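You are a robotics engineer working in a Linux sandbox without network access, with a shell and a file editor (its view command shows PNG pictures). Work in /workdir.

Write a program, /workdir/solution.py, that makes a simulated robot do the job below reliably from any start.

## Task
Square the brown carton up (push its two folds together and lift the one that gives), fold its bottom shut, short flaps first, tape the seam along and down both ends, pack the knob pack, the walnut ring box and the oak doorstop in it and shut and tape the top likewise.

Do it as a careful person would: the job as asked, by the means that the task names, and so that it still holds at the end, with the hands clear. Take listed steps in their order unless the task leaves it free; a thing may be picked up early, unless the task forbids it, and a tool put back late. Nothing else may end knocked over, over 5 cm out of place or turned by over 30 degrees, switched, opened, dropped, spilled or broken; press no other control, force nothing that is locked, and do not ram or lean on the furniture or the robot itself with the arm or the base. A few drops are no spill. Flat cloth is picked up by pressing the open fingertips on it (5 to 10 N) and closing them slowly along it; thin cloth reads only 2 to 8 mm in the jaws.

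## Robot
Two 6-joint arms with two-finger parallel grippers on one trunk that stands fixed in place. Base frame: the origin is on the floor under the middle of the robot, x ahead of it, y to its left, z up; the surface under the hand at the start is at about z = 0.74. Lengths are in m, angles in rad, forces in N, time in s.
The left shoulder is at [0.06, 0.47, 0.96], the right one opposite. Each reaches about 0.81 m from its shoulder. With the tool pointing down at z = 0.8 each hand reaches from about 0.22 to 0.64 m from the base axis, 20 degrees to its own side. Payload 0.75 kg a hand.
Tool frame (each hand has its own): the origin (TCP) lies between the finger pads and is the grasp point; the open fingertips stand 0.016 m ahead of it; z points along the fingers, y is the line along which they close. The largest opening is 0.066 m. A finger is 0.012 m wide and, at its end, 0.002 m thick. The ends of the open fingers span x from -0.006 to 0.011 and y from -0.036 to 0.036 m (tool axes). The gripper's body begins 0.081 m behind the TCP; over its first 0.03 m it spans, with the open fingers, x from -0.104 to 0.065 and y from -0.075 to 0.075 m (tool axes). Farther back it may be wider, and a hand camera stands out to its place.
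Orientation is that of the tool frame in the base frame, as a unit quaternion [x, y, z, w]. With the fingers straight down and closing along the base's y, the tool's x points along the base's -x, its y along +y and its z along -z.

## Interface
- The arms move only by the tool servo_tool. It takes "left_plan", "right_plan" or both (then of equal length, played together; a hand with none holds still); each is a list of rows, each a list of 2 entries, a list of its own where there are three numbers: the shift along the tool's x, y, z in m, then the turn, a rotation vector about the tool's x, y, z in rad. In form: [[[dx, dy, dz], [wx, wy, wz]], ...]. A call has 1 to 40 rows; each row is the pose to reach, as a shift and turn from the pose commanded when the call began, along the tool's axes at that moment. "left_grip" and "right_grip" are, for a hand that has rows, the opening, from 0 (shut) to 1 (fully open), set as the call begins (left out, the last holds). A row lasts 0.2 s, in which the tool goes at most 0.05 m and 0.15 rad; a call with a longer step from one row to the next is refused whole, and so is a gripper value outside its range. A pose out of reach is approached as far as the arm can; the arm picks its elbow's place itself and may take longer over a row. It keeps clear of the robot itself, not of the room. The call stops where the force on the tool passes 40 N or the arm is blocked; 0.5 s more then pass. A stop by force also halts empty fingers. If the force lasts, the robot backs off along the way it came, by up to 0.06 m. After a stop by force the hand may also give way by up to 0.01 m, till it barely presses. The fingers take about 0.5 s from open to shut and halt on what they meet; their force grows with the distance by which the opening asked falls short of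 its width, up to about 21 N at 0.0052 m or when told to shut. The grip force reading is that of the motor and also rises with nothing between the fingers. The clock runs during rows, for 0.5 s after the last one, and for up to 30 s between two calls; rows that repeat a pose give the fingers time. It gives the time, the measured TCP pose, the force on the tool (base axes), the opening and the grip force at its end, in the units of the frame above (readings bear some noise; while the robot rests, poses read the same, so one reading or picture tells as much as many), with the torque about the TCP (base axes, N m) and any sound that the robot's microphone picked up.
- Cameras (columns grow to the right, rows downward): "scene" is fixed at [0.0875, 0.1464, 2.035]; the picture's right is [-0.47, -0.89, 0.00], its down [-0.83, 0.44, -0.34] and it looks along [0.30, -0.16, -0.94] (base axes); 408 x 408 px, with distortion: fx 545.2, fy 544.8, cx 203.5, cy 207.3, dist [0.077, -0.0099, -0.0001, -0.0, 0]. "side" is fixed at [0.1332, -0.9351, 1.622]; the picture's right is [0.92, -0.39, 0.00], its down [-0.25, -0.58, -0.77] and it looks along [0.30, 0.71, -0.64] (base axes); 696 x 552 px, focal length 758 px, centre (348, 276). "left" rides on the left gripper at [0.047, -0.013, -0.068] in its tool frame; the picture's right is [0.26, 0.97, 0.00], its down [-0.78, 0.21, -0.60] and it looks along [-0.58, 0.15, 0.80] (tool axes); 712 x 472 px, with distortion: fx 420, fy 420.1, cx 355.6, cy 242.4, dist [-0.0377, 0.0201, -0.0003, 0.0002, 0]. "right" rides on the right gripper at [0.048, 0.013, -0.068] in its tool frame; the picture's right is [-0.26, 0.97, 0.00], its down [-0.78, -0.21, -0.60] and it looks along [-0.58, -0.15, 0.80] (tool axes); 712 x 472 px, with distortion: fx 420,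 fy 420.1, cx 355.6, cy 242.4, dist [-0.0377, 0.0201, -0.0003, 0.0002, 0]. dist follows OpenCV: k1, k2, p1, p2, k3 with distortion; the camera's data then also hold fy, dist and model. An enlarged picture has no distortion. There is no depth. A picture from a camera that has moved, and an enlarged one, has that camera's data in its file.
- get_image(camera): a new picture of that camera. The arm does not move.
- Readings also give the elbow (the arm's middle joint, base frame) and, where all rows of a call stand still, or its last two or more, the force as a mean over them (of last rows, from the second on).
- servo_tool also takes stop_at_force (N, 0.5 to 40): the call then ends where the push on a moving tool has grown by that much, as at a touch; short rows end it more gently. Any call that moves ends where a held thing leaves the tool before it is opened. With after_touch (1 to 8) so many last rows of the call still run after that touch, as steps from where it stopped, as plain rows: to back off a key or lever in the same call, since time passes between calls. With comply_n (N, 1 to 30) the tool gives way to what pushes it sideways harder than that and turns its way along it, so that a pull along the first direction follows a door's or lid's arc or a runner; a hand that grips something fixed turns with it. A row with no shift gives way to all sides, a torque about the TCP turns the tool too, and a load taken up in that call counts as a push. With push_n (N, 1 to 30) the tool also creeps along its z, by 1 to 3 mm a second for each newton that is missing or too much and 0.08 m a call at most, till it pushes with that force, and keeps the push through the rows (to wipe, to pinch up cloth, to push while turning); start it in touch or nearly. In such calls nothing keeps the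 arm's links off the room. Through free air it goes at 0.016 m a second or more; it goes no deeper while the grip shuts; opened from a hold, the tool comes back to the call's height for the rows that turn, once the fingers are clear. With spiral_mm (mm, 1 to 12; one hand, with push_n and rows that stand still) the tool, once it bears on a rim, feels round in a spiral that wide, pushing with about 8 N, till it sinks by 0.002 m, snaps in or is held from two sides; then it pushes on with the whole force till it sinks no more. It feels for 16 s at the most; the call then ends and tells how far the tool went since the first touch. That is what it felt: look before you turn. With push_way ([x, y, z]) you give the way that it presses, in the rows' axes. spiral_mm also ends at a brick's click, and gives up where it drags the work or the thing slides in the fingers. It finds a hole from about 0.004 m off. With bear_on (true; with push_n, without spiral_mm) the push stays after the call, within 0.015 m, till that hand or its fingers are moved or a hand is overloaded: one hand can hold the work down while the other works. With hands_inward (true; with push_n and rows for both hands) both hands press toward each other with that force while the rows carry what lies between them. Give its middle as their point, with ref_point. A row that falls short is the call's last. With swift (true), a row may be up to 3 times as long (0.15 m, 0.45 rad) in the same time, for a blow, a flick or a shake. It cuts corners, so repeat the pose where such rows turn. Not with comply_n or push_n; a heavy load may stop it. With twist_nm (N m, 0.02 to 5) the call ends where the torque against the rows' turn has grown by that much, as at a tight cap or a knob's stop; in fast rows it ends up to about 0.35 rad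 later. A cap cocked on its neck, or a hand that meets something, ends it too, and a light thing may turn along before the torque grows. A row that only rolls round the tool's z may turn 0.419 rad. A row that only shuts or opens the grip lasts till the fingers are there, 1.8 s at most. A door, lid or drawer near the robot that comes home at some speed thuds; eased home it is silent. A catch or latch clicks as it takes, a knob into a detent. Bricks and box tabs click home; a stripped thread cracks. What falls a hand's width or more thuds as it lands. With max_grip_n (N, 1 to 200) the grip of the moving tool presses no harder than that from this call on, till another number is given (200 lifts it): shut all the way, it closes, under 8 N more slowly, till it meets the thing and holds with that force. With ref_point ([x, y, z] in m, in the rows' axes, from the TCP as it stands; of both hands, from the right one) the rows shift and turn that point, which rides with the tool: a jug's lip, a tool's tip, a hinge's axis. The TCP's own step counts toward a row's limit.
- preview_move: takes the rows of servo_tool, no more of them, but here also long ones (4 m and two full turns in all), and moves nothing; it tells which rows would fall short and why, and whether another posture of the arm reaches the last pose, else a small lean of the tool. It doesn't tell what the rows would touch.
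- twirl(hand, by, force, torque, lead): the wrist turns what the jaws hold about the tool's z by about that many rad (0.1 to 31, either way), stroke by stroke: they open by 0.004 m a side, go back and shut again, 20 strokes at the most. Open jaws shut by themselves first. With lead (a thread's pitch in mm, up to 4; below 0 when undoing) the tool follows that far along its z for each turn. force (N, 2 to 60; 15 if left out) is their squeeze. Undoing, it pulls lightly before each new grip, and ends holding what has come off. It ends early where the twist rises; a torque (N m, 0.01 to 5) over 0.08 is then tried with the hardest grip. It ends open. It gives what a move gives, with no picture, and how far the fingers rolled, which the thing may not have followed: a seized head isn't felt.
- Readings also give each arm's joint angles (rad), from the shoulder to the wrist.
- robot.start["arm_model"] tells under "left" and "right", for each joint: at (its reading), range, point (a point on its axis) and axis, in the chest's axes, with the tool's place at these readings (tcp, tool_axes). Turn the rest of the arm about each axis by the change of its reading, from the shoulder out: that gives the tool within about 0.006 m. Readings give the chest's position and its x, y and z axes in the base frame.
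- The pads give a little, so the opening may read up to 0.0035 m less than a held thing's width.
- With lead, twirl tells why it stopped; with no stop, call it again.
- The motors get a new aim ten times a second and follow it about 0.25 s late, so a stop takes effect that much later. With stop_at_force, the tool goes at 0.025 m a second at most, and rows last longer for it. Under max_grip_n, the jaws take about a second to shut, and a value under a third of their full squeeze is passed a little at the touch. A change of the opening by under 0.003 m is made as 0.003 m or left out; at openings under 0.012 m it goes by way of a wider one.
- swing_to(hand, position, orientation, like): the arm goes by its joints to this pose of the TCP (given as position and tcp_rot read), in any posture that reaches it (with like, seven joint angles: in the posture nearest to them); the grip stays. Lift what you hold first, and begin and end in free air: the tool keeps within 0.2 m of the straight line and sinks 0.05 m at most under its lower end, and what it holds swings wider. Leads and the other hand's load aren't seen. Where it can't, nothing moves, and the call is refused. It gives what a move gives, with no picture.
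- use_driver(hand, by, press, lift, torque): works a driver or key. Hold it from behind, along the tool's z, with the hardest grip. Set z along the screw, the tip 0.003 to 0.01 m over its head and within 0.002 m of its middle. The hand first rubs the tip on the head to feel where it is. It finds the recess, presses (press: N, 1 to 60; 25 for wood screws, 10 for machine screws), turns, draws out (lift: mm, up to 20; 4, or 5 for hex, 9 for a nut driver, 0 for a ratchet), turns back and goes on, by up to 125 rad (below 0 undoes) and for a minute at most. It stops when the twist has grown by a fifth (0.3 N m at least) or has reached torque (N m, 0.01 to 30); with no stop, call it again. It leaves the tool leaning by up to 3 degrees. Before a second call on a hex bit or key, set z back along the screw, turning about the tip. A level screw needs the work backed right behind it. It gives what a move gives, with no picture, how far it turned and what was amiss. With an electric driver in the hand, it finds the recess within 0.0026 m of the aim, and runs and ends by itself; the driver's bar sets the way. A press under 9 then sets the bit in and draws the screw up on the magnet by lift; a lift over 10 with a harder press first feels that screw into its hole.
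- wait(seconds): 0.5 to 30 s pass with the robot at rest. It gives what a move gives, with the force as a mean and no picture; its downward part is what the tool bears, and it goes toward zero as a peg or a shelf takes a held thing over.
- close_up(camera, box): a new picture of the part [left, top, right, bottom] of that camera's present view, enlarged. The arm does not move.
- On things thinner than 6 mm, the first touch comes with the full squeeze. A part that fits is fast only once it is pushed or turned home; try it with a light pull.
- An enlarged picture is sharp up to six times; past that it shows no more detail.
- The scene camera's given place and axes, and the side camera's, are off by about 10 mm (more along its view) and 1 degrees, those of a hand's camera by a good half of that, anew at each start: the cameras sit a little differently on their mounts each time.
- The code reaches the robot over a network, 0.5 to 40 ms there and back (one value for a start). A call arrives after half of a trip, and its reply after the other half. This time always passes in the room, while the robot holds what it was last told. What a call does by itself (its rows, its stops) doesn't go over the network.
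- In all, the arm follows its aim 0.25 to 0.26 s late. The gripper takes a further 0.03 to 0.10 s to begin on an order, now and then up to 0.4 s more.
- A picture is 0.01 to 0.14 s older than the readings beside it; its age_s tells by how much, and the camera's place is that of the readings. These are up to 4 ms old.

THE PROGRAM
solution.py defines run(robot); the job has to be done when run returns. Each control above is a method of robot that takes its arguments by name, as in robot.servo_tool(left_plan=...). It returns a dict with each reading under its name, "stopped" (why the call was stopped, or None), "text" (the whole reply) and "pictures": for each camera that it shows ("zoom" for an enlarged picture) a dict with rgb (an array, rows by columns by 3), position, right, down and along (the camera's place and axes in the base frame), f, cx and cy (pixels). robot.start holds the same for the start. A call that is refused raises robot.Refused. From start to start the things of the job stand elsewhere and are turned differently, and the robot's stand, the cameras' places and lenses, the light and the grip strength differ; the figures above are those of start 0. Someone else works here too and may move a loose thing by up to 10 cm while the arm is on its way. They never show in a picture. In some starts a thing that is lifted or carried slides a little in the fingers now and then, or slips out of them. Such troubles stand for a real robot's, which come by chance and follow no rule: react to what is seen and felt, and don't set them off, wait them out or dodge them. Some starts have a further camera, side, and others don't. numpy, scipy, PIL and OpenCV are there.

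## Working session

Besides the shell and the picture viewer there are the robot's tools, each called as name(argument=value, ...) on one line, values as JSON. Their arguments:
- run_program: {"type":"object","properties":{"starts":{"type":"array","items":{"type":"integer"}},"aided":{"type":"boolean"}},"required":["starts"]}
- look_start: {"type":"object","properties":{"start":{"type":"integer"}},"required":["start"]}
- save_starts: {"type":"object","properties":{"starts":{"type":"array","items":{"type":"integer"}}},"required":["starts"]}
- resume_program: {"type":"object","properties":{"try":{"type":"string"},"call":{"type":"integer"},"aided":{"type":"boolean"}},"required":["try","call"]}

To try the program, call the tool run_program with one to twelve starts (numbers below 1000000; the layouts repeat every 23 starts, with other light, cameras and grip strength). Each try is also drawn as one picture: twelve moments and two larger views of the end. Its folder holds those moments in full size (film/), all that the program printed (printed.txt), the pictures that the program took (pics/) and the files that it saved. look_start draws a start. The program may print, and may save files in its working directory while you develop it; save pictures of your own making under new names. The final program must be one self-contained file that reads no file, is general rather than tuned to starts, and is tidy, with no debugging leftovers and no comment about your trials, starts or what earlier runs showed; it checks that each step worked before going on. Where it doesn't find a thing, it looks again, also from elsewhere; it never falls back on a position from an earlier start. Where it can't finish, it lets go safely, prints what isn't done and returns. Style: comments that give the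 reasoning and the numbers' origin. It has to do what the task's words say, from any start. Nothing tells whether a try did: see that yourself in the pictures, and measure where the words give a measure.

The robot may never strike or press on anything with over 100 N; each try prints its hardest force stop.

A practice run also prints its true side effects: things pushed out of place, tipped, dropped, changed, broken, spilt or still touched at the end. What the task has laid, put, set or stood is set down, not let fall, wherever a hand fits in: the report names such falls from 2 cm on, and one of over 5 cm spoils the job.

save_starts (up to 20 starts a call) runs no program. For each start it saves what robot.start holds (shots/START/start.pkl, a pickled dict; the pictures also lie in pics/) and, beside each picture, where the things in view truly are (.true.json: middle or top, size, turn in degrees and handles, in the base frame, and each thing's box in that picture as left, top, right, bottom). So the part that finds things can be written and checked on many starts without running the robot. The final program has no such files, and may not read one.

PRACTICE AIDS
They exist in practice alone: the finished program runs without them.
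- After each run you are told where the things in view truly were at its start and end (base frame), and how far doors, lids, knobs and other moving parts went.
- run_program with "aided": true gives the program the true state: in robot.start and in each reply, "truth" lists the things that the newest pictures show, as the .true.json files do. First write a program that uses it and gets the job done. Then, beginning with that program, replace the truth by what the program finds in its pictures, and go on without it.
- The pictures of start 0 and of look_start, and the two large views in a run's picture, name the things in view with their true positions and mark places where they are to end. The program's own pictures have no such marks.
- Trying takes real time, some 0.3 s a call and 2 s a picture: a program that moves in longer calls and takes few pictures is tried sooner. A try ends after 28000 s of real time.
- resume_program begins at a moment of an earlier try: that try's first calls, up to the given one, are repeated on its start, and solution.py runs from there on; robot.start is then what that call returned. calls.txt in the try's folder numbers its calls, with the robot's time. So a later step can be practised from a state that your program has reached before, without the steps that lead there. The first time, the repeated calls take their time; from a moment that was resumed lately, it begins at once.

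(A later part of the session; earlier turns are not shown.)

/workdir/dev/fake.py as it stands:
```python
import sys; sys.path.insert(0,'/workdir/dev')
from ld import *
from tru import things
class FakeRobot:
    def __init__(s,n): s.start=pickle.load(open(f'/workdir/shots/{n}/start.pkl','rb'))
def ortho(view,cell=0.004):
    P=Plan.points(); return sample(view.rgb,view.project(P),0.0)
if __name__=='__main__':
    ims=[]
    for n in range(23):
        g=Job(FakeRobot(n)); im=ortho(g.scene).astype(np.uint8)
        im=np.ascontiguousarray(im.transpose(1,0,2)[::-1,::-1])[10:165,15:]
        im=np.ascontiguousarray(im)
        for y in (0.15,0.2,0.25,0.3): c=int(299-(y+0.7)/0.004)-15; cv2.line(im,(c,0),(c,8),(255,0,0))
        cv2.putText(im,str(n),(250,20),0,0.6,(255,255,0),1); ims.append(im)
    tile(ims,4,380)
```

```bash
cd /workdir; cat src/g_square.py; cat dev/dry.py; cat dev/build.sh; ls dev/*.py | head -100
```

```text
# ------------------------------------------------------------------------------------ squaring up

TUBE_X = 0.45       # nearer in, the wrists meet the robot's stand when they take the lying carton


class Squarer(Handler):
    """Turns the flat carton into a tube that stands bottom up."""

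    def find_flat(self):
        """The outline is the same after half a turn, but the dark slots between the flaps lie off the middle."""
        self.find(self.carton)
        view = self.close_view(self.carton, self.carton.state)
        light = np.where(view.mask(view.hidden), 1.0, view.light)
        xs, ys = np.meshgrid(np.linspace(-0.038, -0.02, 19), np.r_[-0.105:-0.06:0.005, 0.06:0.105:0.005])
        slots = [view.project(place(self.carton.pose @ turn_z(turn), np.dstack([xs, ys, 0 * xs + 0.008])))
                 for turn in (0, 180)]
        dark = [np.minimum(sample(light, pixels).min(1), 0).mean() for pixels in slots]
        self.carton.state[2] = wrap(self.carton.state[2] + 180 * np.argmin(dark))

    def fold_hands(self, flat, angle=0.0, gap=0.0, lift=0.0, left_lean=18):
        """The shut fingertips on the two folds, with the right one swung up by an angle about its wall's crease.

        A tip that rests on the table has its leading corner 3 mm up at a lean of 18 degrees, and 6 mm at 36.
        So the left one meets only the lower layer and the right one the upper, and the squeeze parts them.
        """
        frame, wall = flat @ turn_z(90), 0.127
        left = shift(0, HALF_FLAT + gap, 0.0099 * sin(left_lean) + lift) @ self.left.leaning(left_lean, -90)
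        right = (shift(0, wall - HALF_FLAT - wall * cos(angle) - gap, 0.0099 * sin(36) + wall * sin(angle) + lift)
                 @ self.right.leaning(36, -90))
        return {self.left: frame @ left @ shift(x=0.0014), self.right: frame @ right @ shift(x=0.0014)}

    def squaring_room(self, flat):
        """The solids that the carton and the hands take up on the table from squaring to standing."""
        poses = [*self.fold_hands(flat, gap=0.025).values(), *self.fold_hands(flat).values(),
                 self.fold_hands(flat, gap=0.03, left_lean=45)[self.left]]
        tube = on_table(TUBE_X, flat[1, 3] + HALF_FLAT - HALF_LENGTH, -90)
        return ([solid for pose in poses for solid in hand_at(pose, 0)] + [place(flat, solid) for solid in FLAT_SHAPE]
                + [np.vstack([place(tube, lying_shape(90)[0]), place(on_table(*WORK, -90), standing_shape(WALL, 0)[0])])])

    def squaring_place(self):
        """As far to the right as the left arm and the tape gun allow, which leaves the most room for the items."""
        gun = Plan.covered(self.gun.solids(), 1.0, 0.012)
        for y in np.arange(-0.21, 0, 0.01):
            if not (Plan.covered(self.squaring_room(on_table(0.385, y, -90)), 0.064) & gun).any():
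                break
        return on_table(0.385, y, -90)

    def drag_path(self, target):
        """Up to a quarter turn toward the target. Large turns are made midway between the stand, leaflet and gun."""
        x, y, yaw = self.carton.state
        turn = np.clip(wrap(yaw_of(target) - yaw), -90, 90)
        stops = [self.carton.pose, on_table(*target[:2, 3], yaw + turn)]
        if abs(turn) > 30:
            y = max(target[1, 3], np.vstack(self.gun.solids())[:, 1].max() + 0.21)
            stops[1:1] = on_table(0.41, y, yaw), on_table(0.41, y, yaw + turn)
        return stops[:1] + interpolate({0: stops[0]}, {0: stops[1:]}, 0.02, 0.1)[0]

    def drag_hands(self, path):
        """Both hands' ways with their fingertips on the carton, as near to its middle as the arms reach, or None."""
        middle = path[len(path) // 2]
        for x, y in sorted(itertools.product((0, -0.02, -0.04, -0.06), (0, 0.02, 0.04, 0.06, -0.02, -0.04)), key=norm):
            spots = {arm: place(inv(middle), middle[:3, 3] + (x, y + arm.side * 0.075, 0)) for arm in self.arms}
            hands = {arm: [self.on_flat(arm, pose, spot) for pose in path] for arm, spot in spots.items()}
            if all(np.all(np.abs(spots[arm][:2]) < (0.145, 0.1)) and norm(arm.wrist(shift(z=0.07) @ pose)) < arm.REACH - 0.008
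                   for arm in self.arms for pose in hands[arm]):
                return hands
        return None

    @staticmethod
    def on_flat(arm, flat, spot):
        return shift(*place(flat, spot)) @ shift(z=0.014) @ turn_z(arm.side * 30) @ arm.leaning(30, -90)

    def drag_plan(self, target):
        """The carton's way and the hands' ways. Where only one hand reaches it, that one brings it nearer first."""
        path = self.drag_path(target)
        if hands := self.drag_hands(path):
            return path, hands
        x, y, yaw = self.carton.state
        arm, end = self.left if y > -0.08 else self.right, on_table(0.41, np.clip(-0.08, y - 0.1, y + 0.1), yaw)
        path = path[:1] + interpolate({0: path[0]}, {0: [end]}, 0.02, 0.1)[0]
        return path, {arm: [self.on_flat(arm, pose, (0, 0, 0)) for pose in path]}

    def drag(self):
        """Slides the flat carton under the fingertips until its folds face the hands."""
        def plan():
            self.find_flat()
            self.make_room([place(pose, solid) for pose in self.drag_plan(target)[0] for solid in FLAT_SHAPE],
                           self.squaring_room(target))
            return {arm: [shift(z=0.07) @ poses[0]] + poses for arm, poses in self.drag_plan(target)[1].items()}

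        for _ in range(6):
            self.find_flat()
            target = self.squaring_place()
            if np.all(np.less(distance(self.carton.pose, target), (0.012, 0.08))):
                return self.make_room(self.squaring_room(self.carton.pose))
            self.close_in(self.carton, plan, grip=0.0)
            path, hands = self.drag_plan(target)
            self.settle({arm: shift(z=0.012) @ poses[0] for arm, poses in hands.items()}, within=0.003)
            self.press({arm: poses[0] for arm, poses in hands.items()}, 6, step=0.006)
            for i in range(1, len(path), 3):
                self.press({arm: poses[i:i + 3] for arm, poses in hands.items()}, 6, within=7, step=0.015)
                self.learn(hands, LEVEL, within=0.004)
            self.stay(hands)
            for arm in hands:
                arm.lead[:2] = 0    # or the hands would drag the carton on as they ease off
            self.stay(hands, hold=0)
            self.rise(hands, 0.07, step=0.015)
            self.carton.state[:] = *path[-1][:2, 3], yaw_of(path[-1])
            self.park()
        raise Failed("the flat carton does not slide into place")

    def square(self):
        """Pushes the two folds together and lifts the right one, on past square, as the creases spring back."""
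        left, right, flat = self.left, self.right, self.carton
        self.close_in(flat, lambda: {arm: [self.fold_hands(flat.pose, gap=0.025, lift=0.08)[arm], pose]
                                     for arm, pose in self.fold_hands(flat.pose).items()}, grip=0.0)
        self.settle(self.fold_hands(flat.pose, gap=0.02, lift=0.015), step=0.015)
        if not self.glance(flat, glimpse=True):
            raise Failed("the flat carton is not between the hands")
        frame = (flat.pose @ turn_z(90))[:3, :3]

        def fold(angles, squeeze, lift, **pose):
            """The squeeze acts from fold to fold, the lift along the right fold's arc."""
            chord = np.array([0, 0.195 + 0.127 * cos(angles[-1]), -0.127 * sin(angles[-1])])
            force = squeeze * chord / norm(chord) + lift * np.array([0, sin(angles[-1]), cos(angles[-1])])
            poses = [self.fold_hands(flat.pose, angle, **pose) for angle in angles]
            self.move({arm: [hands[arm] for hands in poses] for arm in self.arms}, step=0.008,
                      push={right: frame @ force, left: frame @ (0, -force[1], -1.5)})
            self.debug(angles[-1])

        # The tips come down close to the folds, as they would dig in if they slid far over the table.
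        self.settle(self.fold_hands(flat.pose, gap=0.007, lift=0.012), axes=LEVEL, step=0.005)
        self.settle(self.fold_hands(flat.pose, gap=0.007, lift=0.004), step=0.004)
        self.press(self.fold_hands(flat.pose, gap=0.007), 4, within=2, step=0.003)
        # They still press down as they meet the folds; the squeeze would lift a tip that has nothing to push against.
        self.move(self.fold_hands(flat.pose, gap=-0.002), step=0.004, push={left: frame @ (0, -2, -4), right: frame @ (0, 3, -3)})
        fold([0], 10, -1)
        fold([0], 18, 3)
        fold([5, 10, 15], 18, 7)
        fold([25, 35, 45], 9, 6)
        if abs(norm(left.pose[:3, 3] - right.pose[:3, 3]) - 0.298) > 0.01:
            raise Failed("the fold did not give")
        fold([55], 6, 4, left_lean=45)
        fold([65, 75, 85, 95, 105], 3, 4, left_lean=45)
        self.move({left: [self.fold_hands(flat.pose, gap=0.03, left_lean=45)[left],
                          self.fold_hands(flat.pose, gap=0.12, lift=0.1, left_lean=45)[left]]})
        for angles, down in (([115, 125, 135, 145], 6), ([130, 115, 100, 85, 70], 0)):
            self.move({right: [self.fold_hands(flat.pose, angle)[right] for angle in angles]}, step=0.008, hold=5,
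                      push={right: (0, 0, -down)})
            self.debug(angles[-1])
        self.move({right: shift(0, -0.03, 0.06) @ right.goal})
        # From above, the lean of the short walls hardly shows. They spring back to within 4 degrees of 88.
        middle = place(flat.pose, (0.0985 - HALF_FLAT, 0, 0))
        self.carton = Thing("carton", lying_shape, 180, (*middle[:2], flat.state[2], 88), [1])
        self.carton.seen = self.carton.known = True
        self.park()
        self.find(self.carton)
from lay import *
import traceback, inspect
from scipy.spatial import ConvexHull
import os; EDGE=float(os.environ.get("EDGE",.008))
Arm.give=lambda s,j,f:0.0
Mover.press=lambda s,p,f,within=0,**o:s.move(p,**o)
def cloud(s):
    s=s if len(s)<20 else s[::3]
    return np.vstack([a+(b-a)*t for a,b in itertools.combinations(s,2) for t in (0,.25,.5,.75,1)])
def depth(solid,pts):
    lo,hi=solid.min(0),solid.max(0); pts=pts[np.all((pts>lo)&(pts<hi),1)]
    if not len(pts): return 0
    e=ConvexHull(solid).equations; return max(0,(-(pts@e[:,:3].T+e[:,3]).max(1)).max())
def where():
    return '>'.join([f.function for f in inspect.stack(0)[::-1] if f.filename.endswith('lib.py') and f.function not in('play','move','stay','succeeds','<genexpr>','<lambda>','plan','settle','seal','shut','square_up','<listcomp>','<dictcomp>')][-3:])
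class Dry(Job):
    def play(s,postures,grip=None,hold=1,**o):
        s.calls+=1; w=where()
        for arm,path in postures.items():
            if grip is not None: arm.width=(grip[arm] if isinstance(grip,dict) else grip)*FULL_OPEN
            for q in path[::-2]:
                P=arm.actual(q); H=hand_at(P,arm.width)[:4]+[place(P,f) for f in fingers(arm.width)+whole_fingers(arm.width,45)]; L=[place(P,l) for l in arm.load]; pts=np.vstack(H+L)
                body=np.vstack(H[:4]+L)
                s.worst('table',w,TABLE+0.002-np.vstack(H[:4]+(L if 'roll' in w or 'bring' in w else []))[:,2].min())
                s.worst('platform',w,np.minimum(0.2-pts[:,0],0.836-pts[:,2]).max())
                s.worst('stand',w,np.minimum(pts[:,0]-s.stand-np.minimum(0.45*(pts[:,2]-TABLE),0.03),1.02-pts[:,2]).max())
                for t in (s.gun,*s.items,s.carton):
                    if not t.seen or pts[:,2].min()>t.top: continue
                    own=t is s.carton or (t is s.gun and 'gun' in w) or (t is s.cur and ('pick' in w or 'set_down' in w))
                    if t is s.carton and ('pack' in w or 'lay_tape' in w): continue
                    C=np.vstack([cloud(x) for x in t.solids()])
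                    s.worst(t.name[:6],w,max(depth(h,C) for h in (H[:4] if own and t is not s.carton else H[:4]+L if own else H+L)))
            arm.joints=path[-1].copy(); arm.reading=arm.command=arm.nominal(path[-1])
        A,B=(hand_at(a.pose,a.width)[:4]+[place(a.pose,l) for l in a.load] for a in s.arms)
        if norm(s.left.pose[:3,3]-s.right.pose[:3,3])<0.35:
            C=np.vstack([cloud(b) for b in B]); s.worst('hands',w,max(depth((a[:,None]+block(*[(-6,6)]*3)).reshape(-1,3),C) for a in A))
    def worst(s,k,w,d):
        if d>0.002: s.hits[k,w]=max(s.hits.get((k,w),0),d)
    def bend_over(s,arm,end):
        before, after = (arm.parked((end[3], np.copysign(0.5, j[4]), end[5])) for j in (arm.posture, end))
        s.swing({arm:before}); arm.joints=arm.posture=after; arm.reading=arm.command=arm.nominal(after)
    def grip(s,arms,width):
        Job.grip(s,arms,width); w=inspect.stack(0)[1].function
        if width==0:
            for a in arms: a.width={'pick':s.cur and s.cur.width-.001,'take_gun':.022}.get(w,.003)
    def pick(s,item,choose): s.cur=item; s.log.append(item.name[0]); return Job.pick(s,item,choose)
    def set_down(s,arm,item,grip,spot): s.cur=item; return Job.set_down(s,arm,item,grip,spot)
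    def match(s,t,v,st,glimpse=False): t.seen=True; return True
    def find(s,t):
        t.seen=True
        if t is s.carton and s.moved is not None and inspect.stack(0)[1].function in('square','find_standing') and s.calls>s.moved+8:
            s.moved=s.calls; t.state[:3]+=s.rng.normal(0,(.003,.003,1.2))+((0,s.rng.uniform(0,.025),0) if len(t.state)==4 else 0)
    def find_flat(s): pass
    def zoom(s,*a): pass
    def hand_view(s,a): pass
    def close_view(s,*a): pass
    def stay(s,arms,max_grip_n=None,**o):
        Job.stay(s,arms,**o)
        if max_grip_n: s.right.width=.022
    def seat(s,arm,grip,shape,field,views,swivels=(0,),twist=0):
        if len(swivels)>1: grip=grip@inv(motion((0,0,0),(0,np.radians(s.rng.uniform(-8,6)),0)))
        arm.load=[place(inv(grip),x) for x in shape]; return grip,1
    def check_tape(s): s.find_standing(); s.end_views()
    def succeeds(s,step,*a):
        def f(*a):
            try: step(*a)
            except Failed as e:
                if sum('!' in l for l in s.log)<3: s.log.append('\n    !'+'>'.join(f.name for f in traceback.extract_tb(e.__traceback__)[1:] if f.name not in('move','settle','<dictcomp>','plan','follow'))[-60:]+': '+str(e)[:60]+' ')
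                raise
        return Job.succeeds(s,f,*a)
lib.print=lambda *a:None
def setup(n,seed):
    g=layout(n,Dry); g.log=[]; g.hits={}; g.calls=0; g.cur=None; g.moved=0; g.rng=r=np.random.default_rng(seed*100+n); P=Plan.points()
    g.robot.Refused=KeyError; g.robot.wait=lambda **k:None
    g.stand=(g.leaf[0]-.085) if g.leaf is not None else 1
    for a in g.arms: a.errors=r.normal(0,1,9)*g.ARM_SPREAD*0.8; a.rebase()
    far=max(.615,np.vstack(g.others(None))[:,0].max()+.025); g.left.far=g.right.far=far
    if seed:
        it=(g.items+[g.carton,g.gun])[r.integers(5)]; s0=it.state.copy()
        for _ in range(100):
            it.state=s0+np.r_[r.uniform(-.07,.07,2),r.uniform(-20,20)]; c=np.vstack(it.solids())
            if not (Plan.covered(it.solids())&Plan.covered(g.others(it),1,.01)).any() and c[:,0].min()>.26 and c[:,0].max()<far-.02 and c[:,1].max()<LEFT[n] and c[:,1].min()>LEFT[n]-.8: g.log.append('(%s %s)'%(it.name[:4],np.round(it.state-s0,2))); break
        else: it.state=s0
    g.table=(P[...,0]>.282)&(P[...,0]<far-.009)&(P[...,1]<LEFT[n]-EDGE)&(P[...,1]>LEFT[n]-.8)&(P[...,1]>g.gun.state[1])
    g.park(); g.hits={}
    return g
def simulate(a):
    n,seed,last=a; t=time.time(); g=setup(n,seed)
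    for name,step in list(g.steps())[2:last]:
        if not any(g.succeeds(step) for _ in range(2)): g.log.append('NOT DONE '+name); break
        g.log.append('|')
    print(n,seed,'%.0fs'%(time.time()-t),''.join(g.log),*['\n    x %s %s %.0f'%(*k,d*1e3) for k,d in g.hits.items() if not(k[0]=='carton' and 'fold_short' in k[1] or k[0]=='stand' and ('lay_tape' in k[1] or 'bring' in k[1]) or k==('platform','stand_up') and d<.013 or k==('table','turn_over') and d<.008)],flush=True)
if __name__=='__main__':
    seeds=eval(sys.argv[1]); last=int(sys.argv[2]); ns=list(map(int,sys.argv[3:])) or range(23)
    from multiprocessing import Pool
    Pool(2).map(simulate,[(n,s,last) for s in seeds for n in ns],1)
#!/bin/bash
# build.sh [exp.py]: solution.py = src + harness + experiment; without arguments the final program
cd /workdir
cat src/*.py > dev/lib.py
if [ $# -gt 0 ]; then cat src/*.py dev/harness.py "$@" > solution.py; else python3 dev/final.py; fi
python3 -m py_compile solution.py
dev/base.py
dev/c1.py
dev/cam.py
dev/drop.py
dev/dry.py
dev/e1.py
dev/e10.py
dev/e101.py
dev/e102.py
dev/e102b.py
dev/e11.py
dev/e12.py
dev/e13.py
dev/e14.py
dev/e15.py
dev/e16.py
dev/e17.py
dev/e18.py
dev/e19.py
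dev/e2.py
dev/e20.py
dev/e21.py
dev/e22.py
dev/e23.py
dev/e24.py
dev/e25.py
dev/e26.py
dev/e27.py
dev/e28.py
dev/e29.py
dev/e3.py
dev/e30.py
dev/e31.py
dev/e32.py
dev/e33.py
dev/e34.py
dev/e35.py
dev/e36.py
dev/e37.py
dev/e38.py
dev/e39.py
dev/e4.py
dev/e40.py
dev/e41.py
dev/e42.py
dev/e43.py
dev/e44.py
dev/e45.py
dev/e46.py
dev/e5.py
dev/e6.py
dev/e7.py
dev/e8.py
dev/e9.py
dev/e_tmp.py
dev/ed.py
dev/ed1.py
dev/ed2.py
dev/ed3.py
dev/ed4.py
dev/ed5.py
dev/ed6.py
dev/ed_a.py
dev/ed_b.py
dev/ed_c.py
dev/ed_d.py
dev/ed_e.py
dev/ed_f.py
dev/ed_g.py
dev/ed_h.py
dev/ed_i.py
dev/ed_j.py
dev/fake.py
dev/fall.py
dev/final.py
dev/fite.py
dev/fitk.py
dev/fitt.py
dev/full.py
dev/fulldrop.py
dev/g1.py
dev/g2.py
dev/g3.py
dev/harness.py
dev/hub.py
dev/hub2.py
dev/hub3.py
dev/hub4.py
dev/hub5.py
dev/hue.py
dev/kin.py
dev/lay.py
dev/ld.py
dev/lib.py
dev/mm.py
dev/mont.py
dev/ne.py
dev/near.py
dev/p1.py
dev/p2.py
```

```bash
cd /workdir; for s in 104 106 107; do echo == $s; cat runs/109_start$s/printed.txt; ls runs/109_start$s; done; cat dev/lay.py; cat dev/full.py; sed -n 1,120p dev/harness.py
```

```text
== 104
Trouble: the knob pack is not held squarely
The carton is packed, shut and taped.
calls.txt
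film
film.png
pics
printed.txt
solution.py
== 106
Trouble: there is no room for the knob pack
Trouble: there is no room for the knob pack
Trouble: there is no room for the knob pack
Trouble: the items cannot be put where they are needed
Trouble: there is no room for the knob pack
Trouble: there is no room for the knob pack
Trouble: there is no room for the knob pack
Trouble: the items cannot be put where they are needed
Trouble: there is no room for the knob pack
Trouble: there is no room for the knob pack
Trouble: the items cannot be put where they are needed
Trouble: there is no room for the knob pack
Trouble: there is no room for the knob pack
Trouble: the items cannot be put where they are needed
Trouble: there is no room for the knob pack
Trouble: there is no room for the knob pack
Trouble: the items cannot be put where they are needed
Trouble: there is no room for the knob pack
Trouble: there is no room for the knob pack
Trouble: the items cannot be put where they are needed
Not done: packing the third item; shutting and taping the top
calls.txt
film
film.png
pics
printed.txt
solution.py
== 107
Trouble: the oak doorstop is not held squarely
Trouble: the knob pack is not held squarely
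Trouble: there is no room for the knob pack
Trouble: there is no room for the knob pack
Trouble: there is no room for the knob pack
Trouble: the items cannot be put where they are needed
Trouble: there is no room for the knob pack
Trouble: there is no room for the knob pack
Trouble: there is no room for the knob pack
Trouble: the items cannot be put where they are needed
Trouble: there is no room for the knob pack
Trouble: there is no room for the knob pack
Trouble: the items cannot be put where they are needed
Trouble: there is no room for the knob pack
Trouble: there is no room for the knob pack
Trouble: the items cannot be put where they are needed
Trouble: there is no room for the knob pack
Trouble: there is no room for the knob pack
Trouble: the items cannot be put where they are needed
Trouble: there is no room for the knob pack
Trouble: there is no room for the knob pack
Trouble: the items cannot be put where they are needed
Not done: packing the third item; shutting and taping the top
calls.txt
film
film.png
pics
printed.txt
solution.py
from fake import *
LEFT=[.244,.256,.30,.265,.241,.24,.15,.256,.145,.21,.187,.24,.20,.256,.25,.24,.145,.16,.316,.277,.196,.166,.286]
def layout(n,cls=Job):
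    g=cls(FakeRobot(n)); T=things(n)
    def st(t): c=t.get('centre',t.get('top')); return np.array([c[0],c[1],t['yaw']],float)
    for it in g.items: it.state=st(T[it.name]); it.seen=True
    g.gun.state=st(T['red tape gun']) if 'red tape gun' in T else np.array([.46,LEFT[n]-.70,12.]); g.gun.seen=True
    c=st(T['brown carton']) if 'brown carton' in T else np.array([.473,-.233,-128.])
    c[:2]+=0.064*np.array([cos(c[2]),sin(c[2])]); g.carton.state=c; g.carton.seen=True
    g.leaf=st(T['carton leaflet']) if 'carton leaflet' in T else None
    return g
if __name__=='__main__':
  for n in range(23):
    g=layout(n)
    print(n,[round(np.vstack(t.solids())[:,0].max(),3) for t in (g.carton,*g.items)],round(place(g.gun.pose,ROLLER)[0]+.0125,3),g.leaf is not None and round(g.leaf[0]-.085,3), g.leaf is not None and things(n)['carton leaflet']['size'])
@guarded
def run(robot):
    global QUIET; QUIET=False
    flow(begin(robot),tries=4)


# ================= development harness (not part of the final program) =================
import pickle, os, time, traceback
np.set_printoptions(precision=4, suppress=True, linewidth=200)
import sys,types
def _reg():
    m=types.ModuleType(__name__); m.__dict__.update(globals()); sys.modules[__name__]=m
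class Spy:
    def __init__(s,r,n=0): s.r=r; s.n=n; s.start=r.start; s.Refused=r.Refused; s.last=r.start; s.T={}; s.note(r.start); s.g=None
    def note(s,r):
        s.last=r
        for t in r.get('truth',[]): s.T[t['name']]=dict(t,n=s.n)
    def __getattr__(s,name):
        def f(**k):
            r=getattr(s.r,name)(**k); s.n+=1; _trace(s,name,k,r); s.note(r)
            if r.get('stopped'): print(s.n,'STOP',r['stopped'][:110])
            if r.get('sound'): print(s.n,'SOUND',r['sound'])
            return r
        return f
    def car(s,tag=''):
        T={t['name'].replace('brown carton','').strip():t for t in s.last.get('truth',[]) if 'brown carton' in t['name']}
        c=T.get(''); w=T.get('left wall') or T.get('right wall') or {}
        print(s.n,tag,':',*((*np.int32(np.round(np.array(c['centre'])*1e3)),int(c['yaw']),c['tilt']) if c else ()),'W',w.get('now'),' '.join(''.join(x[0] for x in n.split()[:2])+f"{t['now']:.0f}" for n,t in sorted(T.items(),key=lambda a:a[0].split()[1:]+[a[0]]) if 'flap' in n and abs(t['now'])>2),end='')
def dump(obj,f):
    _reg(); r=obj.robot; obj.robot=None
    try: pickle.dump(obj,open(f,'wb'))
    finally: obj.robot=r
def load(f,robot=None):
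    _reg(); o=pickle.load(open(f,'rb')); o.robot=robot; return o
_play=Mover.play
def _dplay(s,postures,**k):
    n0=s.robot.n
    try: _play(s,postures,**k)
    except Failed as e:
        print(s.robot.n,'PLAY',str(e)[:130])
        if 'row' in str(e) and 'force' not in str(e):
            for a,P in postures.items():
                P=np.array(P); i=np.argmin([distance(a.nominal(q),a.reading)[1]+5*distance(a.nominal(q),a.reading)[0] for q in P]); print('   ',a.name,i,len(P),'plan',P[i],'read',a.joints)
        raise
Mover.play=_dplay
QUIET=False
def _note(s,thing,views,state,support,in_sight):
    R=s.robot; n={'carton':'brown carton','tape gun':'red tape gun'}.get(thing.name,thing.name); t=R.T.get(n)
    if not(QUIET and support>=.8 and in_sight>=.35): print(R.n,'see',thing.name[:6],np.round(state[:2]*1e3).astype(int),np.round(state[2:]).astype(int),'%.2f %.2f'%(support,in_sight),'|',t and (t['centre'][:2],t['yaw']) if t and t['n']>=R.n-1 else '')
    for i,v in enumerate(views):
        im=np.uint8(np.clip(v.rgb,0,255)).copy()
        for q in thing.outline(state): cv2.polylines(im,[cv2.convexHull(np.int32(v.project(q)*16))],True,(0,255,0) if support>=.7 and in_sight>=.25 else (255,0,0),1,cv2.LINE_AA,4)
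        cv2.putText(im,f'{R.n} {support:.2f}',(4,22),0,0.8,(0,0,255),2); cv2.imwrite(f'see_{R.n:03d}_{i}.jpg',im[...,::-1])
Watcher.note=_note
def _dbg(s,*a):
    R=s.robot
    if isinstance(a[0],str) and a[0]=='seat':
        print(R.n,'hold',a[0][:4],np.r_[a[1][:3]*1e3,np.degrees(a[1][3:])].round().astype(int),'%.2f'%a[2],['%.3f'%h.width for h in s.arms]); return
    if R.aided and not any(t["name"]=="brown carton" for t in R.last.get("truth",[])): R.get_image(camera="scene")
    R.car(' '.join(str(np.round(x).astype(int) if isinstance(x,list) else x) for x in a if isinstance(x,(str,int,float)) or isinstance(x,list) and len(x)==3))
    for h in s.arms: print(' |',h.name[0],*((h.goal-h.pose)[:3,3]*1e3).round().astype(int),'w%.0f'%(h.width*1e3),end='')
    print()
Job.debug=_dbg
def begin(robot,res=None):
    R=Spy(robot,res[1] if res else 0); R.aided='truth' in robot.start
    R.g=load(f'/workdir/runs/{res[0]}/at_{res[1]}.pkl',R) if res else Job(R)
    return R.g
def mark(g,tag):
    print('==',tag,g.robot.n); dump(g,f'at_{g.robot.n}.pkl')
SHOT=[0]
def shot(g,tag,point=None,size=0.4,side=True,hand=None):
    """debug pictures: scene zoom and side zoom about a point"""
    R=g.robot; point=np.array(point if point is not None else (*g.carton.state[:2],0.84)); ims=[]
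    ims.append(g.zoom(point,size).rgb)
    if side and 'side' in R.start['pictures']:
        v=View(R.start['pictures']['side'],np.eye(4)); h=min(size/2/v.pixel_size(point),270); u,w=np.clip(v.project(point),h,v.size-h)
        ims.append(R.close_up(camera='side',box=[int(u-h),int(w-h),int(u+h),int(w+h)])['pictures']['zoom']['rgb'])
    if hand: ims.append(R.get_image(camera=hand)['pictures'][hand]['rgb'])
    for i,im in enumerate(ims):
        im=np.uint8(np.clip(im,0,255)).copy(); cv2.putText(im,f'{R.n} {tag}',(4,26),0,0.9,(255,0,0),2); cv2.imwrite(f'shot_{R.n:03d}_{i}.jpg',im[...,::-1])
def guarded(f):
    def run(robot):
        try: f(robot)
        except Exception:
            t=traceback.format_exc().splitlines(); print('\n'.join([l.strip()[20:] for l in t if l.strip().startswith('File')][-5:]+t[-1:]))
        robot.close_up(camera='scene',box=[0,0,20,20])
    return run
TRACE=[False]
_play2=Mover.play
def _tplay(s,postures,**k):
    try: _play2(s,postures,**k)
    finally:
        if TRACE[0]:
            L=s.robot.last
            print(s.robot.n,*[f"{h.name[0]} {(h.pose[:3,3]*1e3).round().astype(int)} c{((h.command-h.reading)[:3,3]*1e3).round().astype(int)} F{np.round(L[h.name+'_wrist_force']).astype(int)}".replace('  ',' ').replace('[ ','[') for h in postures])
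Mover.play=_tplay
_dbg0=Job.debug
def _dbg2(s,*a):
    if isinstance(a[0],str) and a[0]=='tape':
        print(s.robot.n,'tape %.2f'%a[1],np.round(np.array(a[2])*1e3))
        for i,v in enumerate(a[3]): cv2.imwrite(f'tape_{s.robot.n:04d}_{i}.jpg',np.uint8(np.clip(v.rgb,0,255))[...,::-1])
    elif VERB[0] or (isinstance(a[0],str) and a[0] in KEY): _dbg0(s,*a)
VERB=[True]; KEY=set()
Job.debug=_dbg2
def flow(g,first=0,last=99,tries=4):
    steps=[("cal",g.calibrate),("survey",g.survey),("square",g.square_up),("stand",g.stand_up),("bottom",g.shut),("over",g.turn_over)]+[(n,g.pack) for n in("one","two","three")]+[("top",g.shut)]
    for name,step in steps[first:last]:
        if not any(g.succeeds(step) for _ in range(tries)): print('NOT DONE',name); return
        mark(g,name)
import builtins
def print(*a,**k):
    with open('log.txt','a') as f: builtins.print(*a,**k,file=f)
_succ=Job.succeeds
def _dsucc(s,step,*a):
    def wrapped(*a):
        try: step(*a)
        except Exception as e:
            t=traceback.extract_tb(e.__traceback__); print(s.robot.n,'FAIL','>'.join(f.name for f in t[1:] if f.name[0] not in '_<' and f.name not in('play','move','stay'))[:110],':',str(e)[:100])
            try: shot(s,'fail',size=0.6,side=False)
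            except Exception: pass
            raise
    return _succ(s,wrapped,*a)
Job.succeeds=_dsucc
_lg=Job.let_go
```

View /workdir/runs/109_start107/film.png

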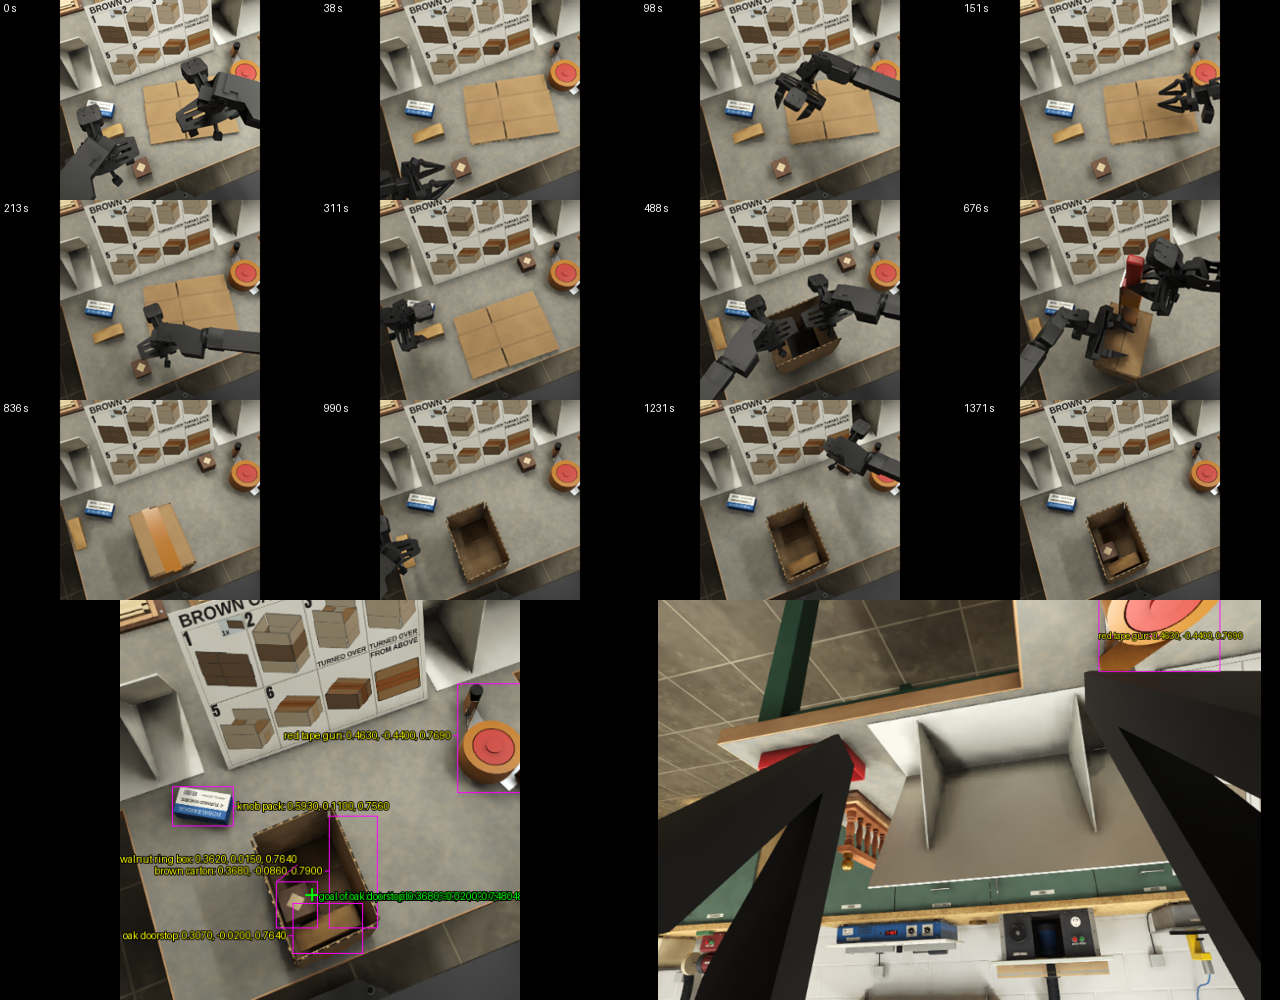

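```bash
cd /workdir; head -5 runs/109_start107/calls.txt | cut -c1-400; wc -l runs/109_start107/calls.txt; grep -n "wait" runs/109_start107/calls.txt | head -4 | cut -c1-200; grep -n "wait" runs/109_start104/calls.txt | head -4 | cut -c1-200; ls runs/109_start107/pics | wc -l; ls runs/109_start107/pics | tail -5; cat dev/mm.py
```

```text
1 4.6 s servo_tool
2 4.6 s get_image
3 10.7 s servo_tool
4 10.7 s get_image
5 16.4 s servo_tool
850 runs/109_start107/calls.txt
266:266 511.0 s wait
520:520 940.0 s wait
545:545 971.7 s wait
577:577 1022.5 s wait
129:129 266.8 s wait
329:329 637.6 s wait
679:679 1262.0 s wait
522
898_zoom.png
899_zoom.json
899_zoom.png
904_zoom.json
904_zoom.png
import sys,glob,cv2,numpy as np
# mm.py cols width globs...   (globs relative to runs/)
cols,w=int(sys.argv[1]),int(sys.argv[2]); fs=[f for p in sys.argv[3:] for f in sorted(glob.glob('/workdir/runs/'+p))]
ims=[cv2.imread(f) for f in fs]; h=max(int(w*i.shape[0]/i.shape[1]) for i in ims); out=[]
for f,i in zip(fs,ims):
    r=cv2.resize(i,(w,int(w*i.shape[0]/i.shape[1])),interpolation=cv2.INTER_AREA); c=np.zeros((h,w,3),np.uint8); c[:len(r)]=r
    cv2.putText(c,f.split('/')[3][4:]+' '+f.split('/')[-1][:12],(3,h-6),0,0.45,(0,255,255),1); out.append(c)
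out+=[out[0]*0]*(-len(out)%cols)
cv2.imwrite('/workdir/dev/m.png',np.vstack([np.hstack(out[i:i+cols]) for i in range(0,len(out),cols)])); print(len(fs))
```

```bash
cd /workdir; sed -n 530,580p runs/109_start107/calls.txt | tr '\n' ';'; echo; ls runs/109_start107/pics | grep png | tr '\n' ' ' | cut -c1-4000; echo; sed -n 112,130p runs/109_start104/calls.txt | tr '\n' ';'; sed -n 665,680p runs/109_start104/calls.txt | tr '\n' ';'; ls runs/109_start104/pics | grep png | tr '\n' ' ' | cut -c1-1500
```

```text
530 951.0 s close_up;531 951.0 s close_up;532 951.0 s close_up;533 951.0 s close_up;534 959.0 s servo_tool;535 959.0 s get_image;536 960.6 s servo_tool;537 961.5 s servo_tool;538 962.8 s servo_tool;539 963.7 s servo_tool;540 964.6 s servo_tool;541 965.6 s servo_tool;542 966.5 s servo_tool;543 968.3 s servo_tool;544 970.2 s servo_tool;545 971.7 s wait;546 974.8 s servo_tool;547 980.1 s servo_tool;548 980.8 s swing_to;549 981.5 s swing_to;550 981.5 s close_up;551 981.6 s close_up;552 981.6 s close_up;553 981.6 s close_up;554 981.7 s close_up;555 989.6 s servo_tool;556 989.6 s get_image;557 991.2 s servo_tool;558 992.1 s servo_tool;559 993.4 s servo_tool;560 994.3 s servo_tool;561 995.2 s servo_tool;562 996.8 s servo_tool;563 998.7 s servo_tool;564 998.7 s get_image;565 1006.1 s servo_tool;566 1006.1 s get_image;567 1007.2 s servo_tool;568 1008.1 s servo_tool;569 1009.0 s servo_tool;570 1010.6 s servo_tool;571 1011.5 s servo_tool;572 1012.4 s servo_tool;573 1013.9 s servo_tool;574 1015.2 s servo_tool;575 1019.5 s servo_tool;576 1019.5 s close_up;577 1022.5 s wait;578 1023.2 s swing_to;579 1023.9 s swing_to;580 1023.9 s close_up;
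000_left.png 000_right.png 000_scene.png 000_side.png 002_scene.png 005_left.png 008_zoom.png 011_zoom.png 016_zoom.png 021_zoom.png 023_zoom.png 029_zoom.png 032_zoom.png 034_zoom.png 037_zoom.png 041_right.png 044_zoom.png 046_zoom.png 049_zoom.png 052_zoom.png 054_zoom.png 057_zoom.png 062_zoom.png 065_zoom.png 067_zoom.png 070_zoom.png 072_zoom.png 073_zoom.png 074_zoom.png 075_zoom.png 076_zoom.png 077_zoom.png 078_zoom.png 079_zoom.png 084_right.png 087_zoom.png 088_zoom.png 089_zoom.png 090_zoom.png 091_zoom.png 092_zoom.png 093_scene.png 111_zoom.png 112_zoom.png 113_zoom.png 114_zoom.png 131_zoom.png 132_zoom.png 133_zoom.png 134_zoom.png 135_zoom.png 136_zoom.png 137_zoom.png 138_zoom.png 139_zoom.png 140_zoom.png 141_zoom.png 142_zoom.png 145_right.png 155_right.png 159_right.png 167_zoom.png 168_zoom.png 169_zoom.png 171_zoom.png 183_zoom.png 184_zoom.png 185_zoom.png 186_zoom.png 187_zoom.png 188_zoom.png 191_left.png 201_left.png 203_left.png 213_zoom.png 214_zoom.png 215_zoom.png 220_zoom.png 224_zoom.png 244_zoom.png 245_zoom.png 246_zoom.png 247_zoom.png 251_zoom.png 259_zoom.png 263_zoom.png 273_zoom.png 274_zoom.png 277_zoom.png 308_zoom.png 309_zoom.png 310_zoom.png 311_zoom.png 312_zoom.png 314_zoom.png 330_zoom.png 332_zoom.png 359_zoom.png 365_zoom.png 367_right.png 388_right.png 389_zoom.png 398_right.png 399_zoom.png 400_zoom.png 406_right.png 407_zoom.png 408_zoom.png 411_right.png 412_zoom.png 441_right.png 442_zoom.png 443_zoom.png 462_right.png 463_zoom.png 471_zoom.png 472_zoom.png 473_zoom.png 474_zoom.png 475_zoom.png 476_zoom.png 477_zoom.png 478_zoom.png 479_zoom.png 482_right.png 485_zoom.png 486_zoom.png 489_left.png 490_right.png 492_zoom.png 493_zoom.png 494_zoom.png 495_zoom.png 498_zoom.png 509_zoom.png 510_zoom.png 511_zoom.png 512_zoom.png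 518_zoom.png 527_zoom.png 528_zoom.png 529_zoom.png 530_zoom.png 531_zoom.png 536_zoom.png 549_zoom.png 550_zoom.png 551_zoom.png 552_zoom.png 553_zoom.png 554_zoom.png 555_zoom.png 559_left.png 575_zoom.png 576_zoom.png 577_zoom.png 578_zoom.png 579_zoom.png 580_zoom.png 581_zoom.png 582_zoom.png 583_zoom.png 585_left.png 600_zoom.png 601_zoom.png 602_zoom.png 603_zoom.png 604_zoom.png 607_left.png 615_left.png 617_left.png 627_zoom.png 631_zoom.png 632_zoom.png 633_zoom.png 634_zoom.png 637_right.png 648_right.png 651_right.png 659_zoom.png 663_zoom.png 664_zoom.png 665_zoom.png 666_zoom.png 668_left.png 675_left.png 677_left.png 688_zoom.png 692_zoom.png 693_zoom.png 694_zoom.png 698_zoom.png 699_zoom.png 700_zoom.png 701_zoom.png 702_zoom.png 703_zoom.png 704_zoom.png 706_left.png 716_left.png 718_zoom.png 719_left.png 736_zoom.png 737_zoom.png 738_zoom.png 739_zoom.png 740_zoom.png 741_zoom.png 745_zoom.png 746_zoom.png 747_zoom.png 749_right.png 759_right.png 762_right.png 773_zoom.png 777_zoom.png 778_zoom.png 779_zoom.png 782_right.png 791_right.png 793_right.png 801_zoom.png 805_zoom.png 806_zoom.png 810_zoom.png 811_zoom.png 812_zoom.png 813_zoom.png 814_zoom.png 816_right.png 826_right.png 828_zoom.png 829_right.png 843_zoom.png 844_zoom.png 845_zoom.png 846_zoom.png 850_zoom.png 851_zoom.png 855_zoom.png 859_zoom.png 860_zoom.png 861_zoom.png 862_zoom.png 866_zoom.png 867_zoom.png 871_zoom.png 875_zoom.png 876_zoom.png 877_zoom.png 878_zoom.png 882_zoom.png 883_zoom.png 887_zoom.png 891_zoom.png 892_zoom.png 893_zoom.png 894_zoom.png 898_zoom.png 899_zoom.png 904_zoom.png 

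112 236.3 s close_up;113 236.4 s close_up;114 236.4 s close_up;115 236.4 s close_up;116 236.5 s close_up;117 236.5 s close_up;118 249.8 s servo_tool;119 249.8 s get_image;120 251.4 s servo_tool;121 252.3 s servo_tool;122 253.6 s servo_tool;123 254.5 s servo_tool;124 255.4 s servo_tool;125 256.4 s servo_tool;126 257.3 s servo_tool;127 263.4 s servo_tool;128 265.3 s servo_tool;129 266.8 s wait;130 268.4 s servo_tool;665 1217.5 s close_up;666 1226.4 s servo_tool;667 1227.7 s servo_tool;668 1227.7 s close_up;669 1228.9 s servo_tool;670 1229.8 s servo_tool;671 1231.8 s servo_tool;672 1233.3 s servo_tool;673 1234.2 s servo_tool;674 1235.7 s servo_tool;675 1237.3 s servo_tool;676 1238.8 s servo_tool;677 1240.3 s servo_tool;678 1241.4 s servo_tool;679 1262.0 s wait;680 1265.7 s servo_tool;000_left.png 000_right.png 000_scene.png 000_side.png 002_scene.png 005_left.png 008_zoom.png 011_zoom.png 013_zoom.png 016_zoom.png 018_zoom.png 021_zoom.png 027_zoom.png 030_zoom.png 034_zoom.png 038_zoom.png 042_right.png 045_zoom.png 048_zoom.png 051_zoom.png 053_zoom.png 056_zoom.png 061_zoom.png 064_zoom.png 066_zoom.png 069_zoom.png 071_zoom.png 072_zoom.png 073_zoom.png 074_zoom.png 075_zoom.png 076_zoom.png 077_zoom.png 078_zoom.png 083_right.png 086_zoom.png 087_zoom.png 088_zoom.png 089_zoom.png 090_zoom.png 091_zoom.png 092_scene.png 111_zoom.png 112_zoom.png 113_zoom.png 114_zoom.png 130_zoom.png 131_zoom.png 132_zoom.png 133_zoom.png 134_zoom.png 135_zoom.png 136_zoom.png 137_zoom.png 138_zoom.png 139_zoom.png 140_zoom.png 141_zoom.png 144_left.png 160_zoom.png 161_zoom.png 162_zoom.png 163_zoom.png 164_zoom.png 165_zoom.png 166_zoom.png 167_zoom.png 170_left.png 173_left.png 175_zoom.png 176_zoom.png 177_zoom.png 180_left.png 190_left.png 193_left.png 202_zoom.png 203_zoom.png 204_zoom.png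 207_left.png 213_left.png 215_left.png 223_zoom.png 224_zoom.png 225_zoom.png 226_zoom.png 228_right.png 235_right.png 239_right.png 246_zoom.png 247_zoom.png 248_zoom.png 252_zoom.png 262_zoom.png 263_zoom.png 264_zoom.png 265_zoom.png 266_zoom.png 267_zoom.png 270_right.png 280_right.png 282_right.png 292_zoom.png 293_zoom.png 294_zoom.png 298_zoom.png 301_zoom.png 322_zoom.png 323_zoom.png 327_zoom.png 334_zoom.png 338_zoom.png 348_zoom.png 349_zoom.png 352_zoom.png 372_zo
```

```bash
cd /workdir; python3 dev/mm.py 4 400 '109_start107/pics/55[59]*.png' '109_start107/pics/57[5-8]*.png' '109_start107/pics/585*.png' '109_start107/pics/60[0-7]*.png' '109_start104/pics/14[14]*.png' '109_start104/pics/16[01]*.png' '109_start104/pics/17[03]*.png'
```

```text
19
```

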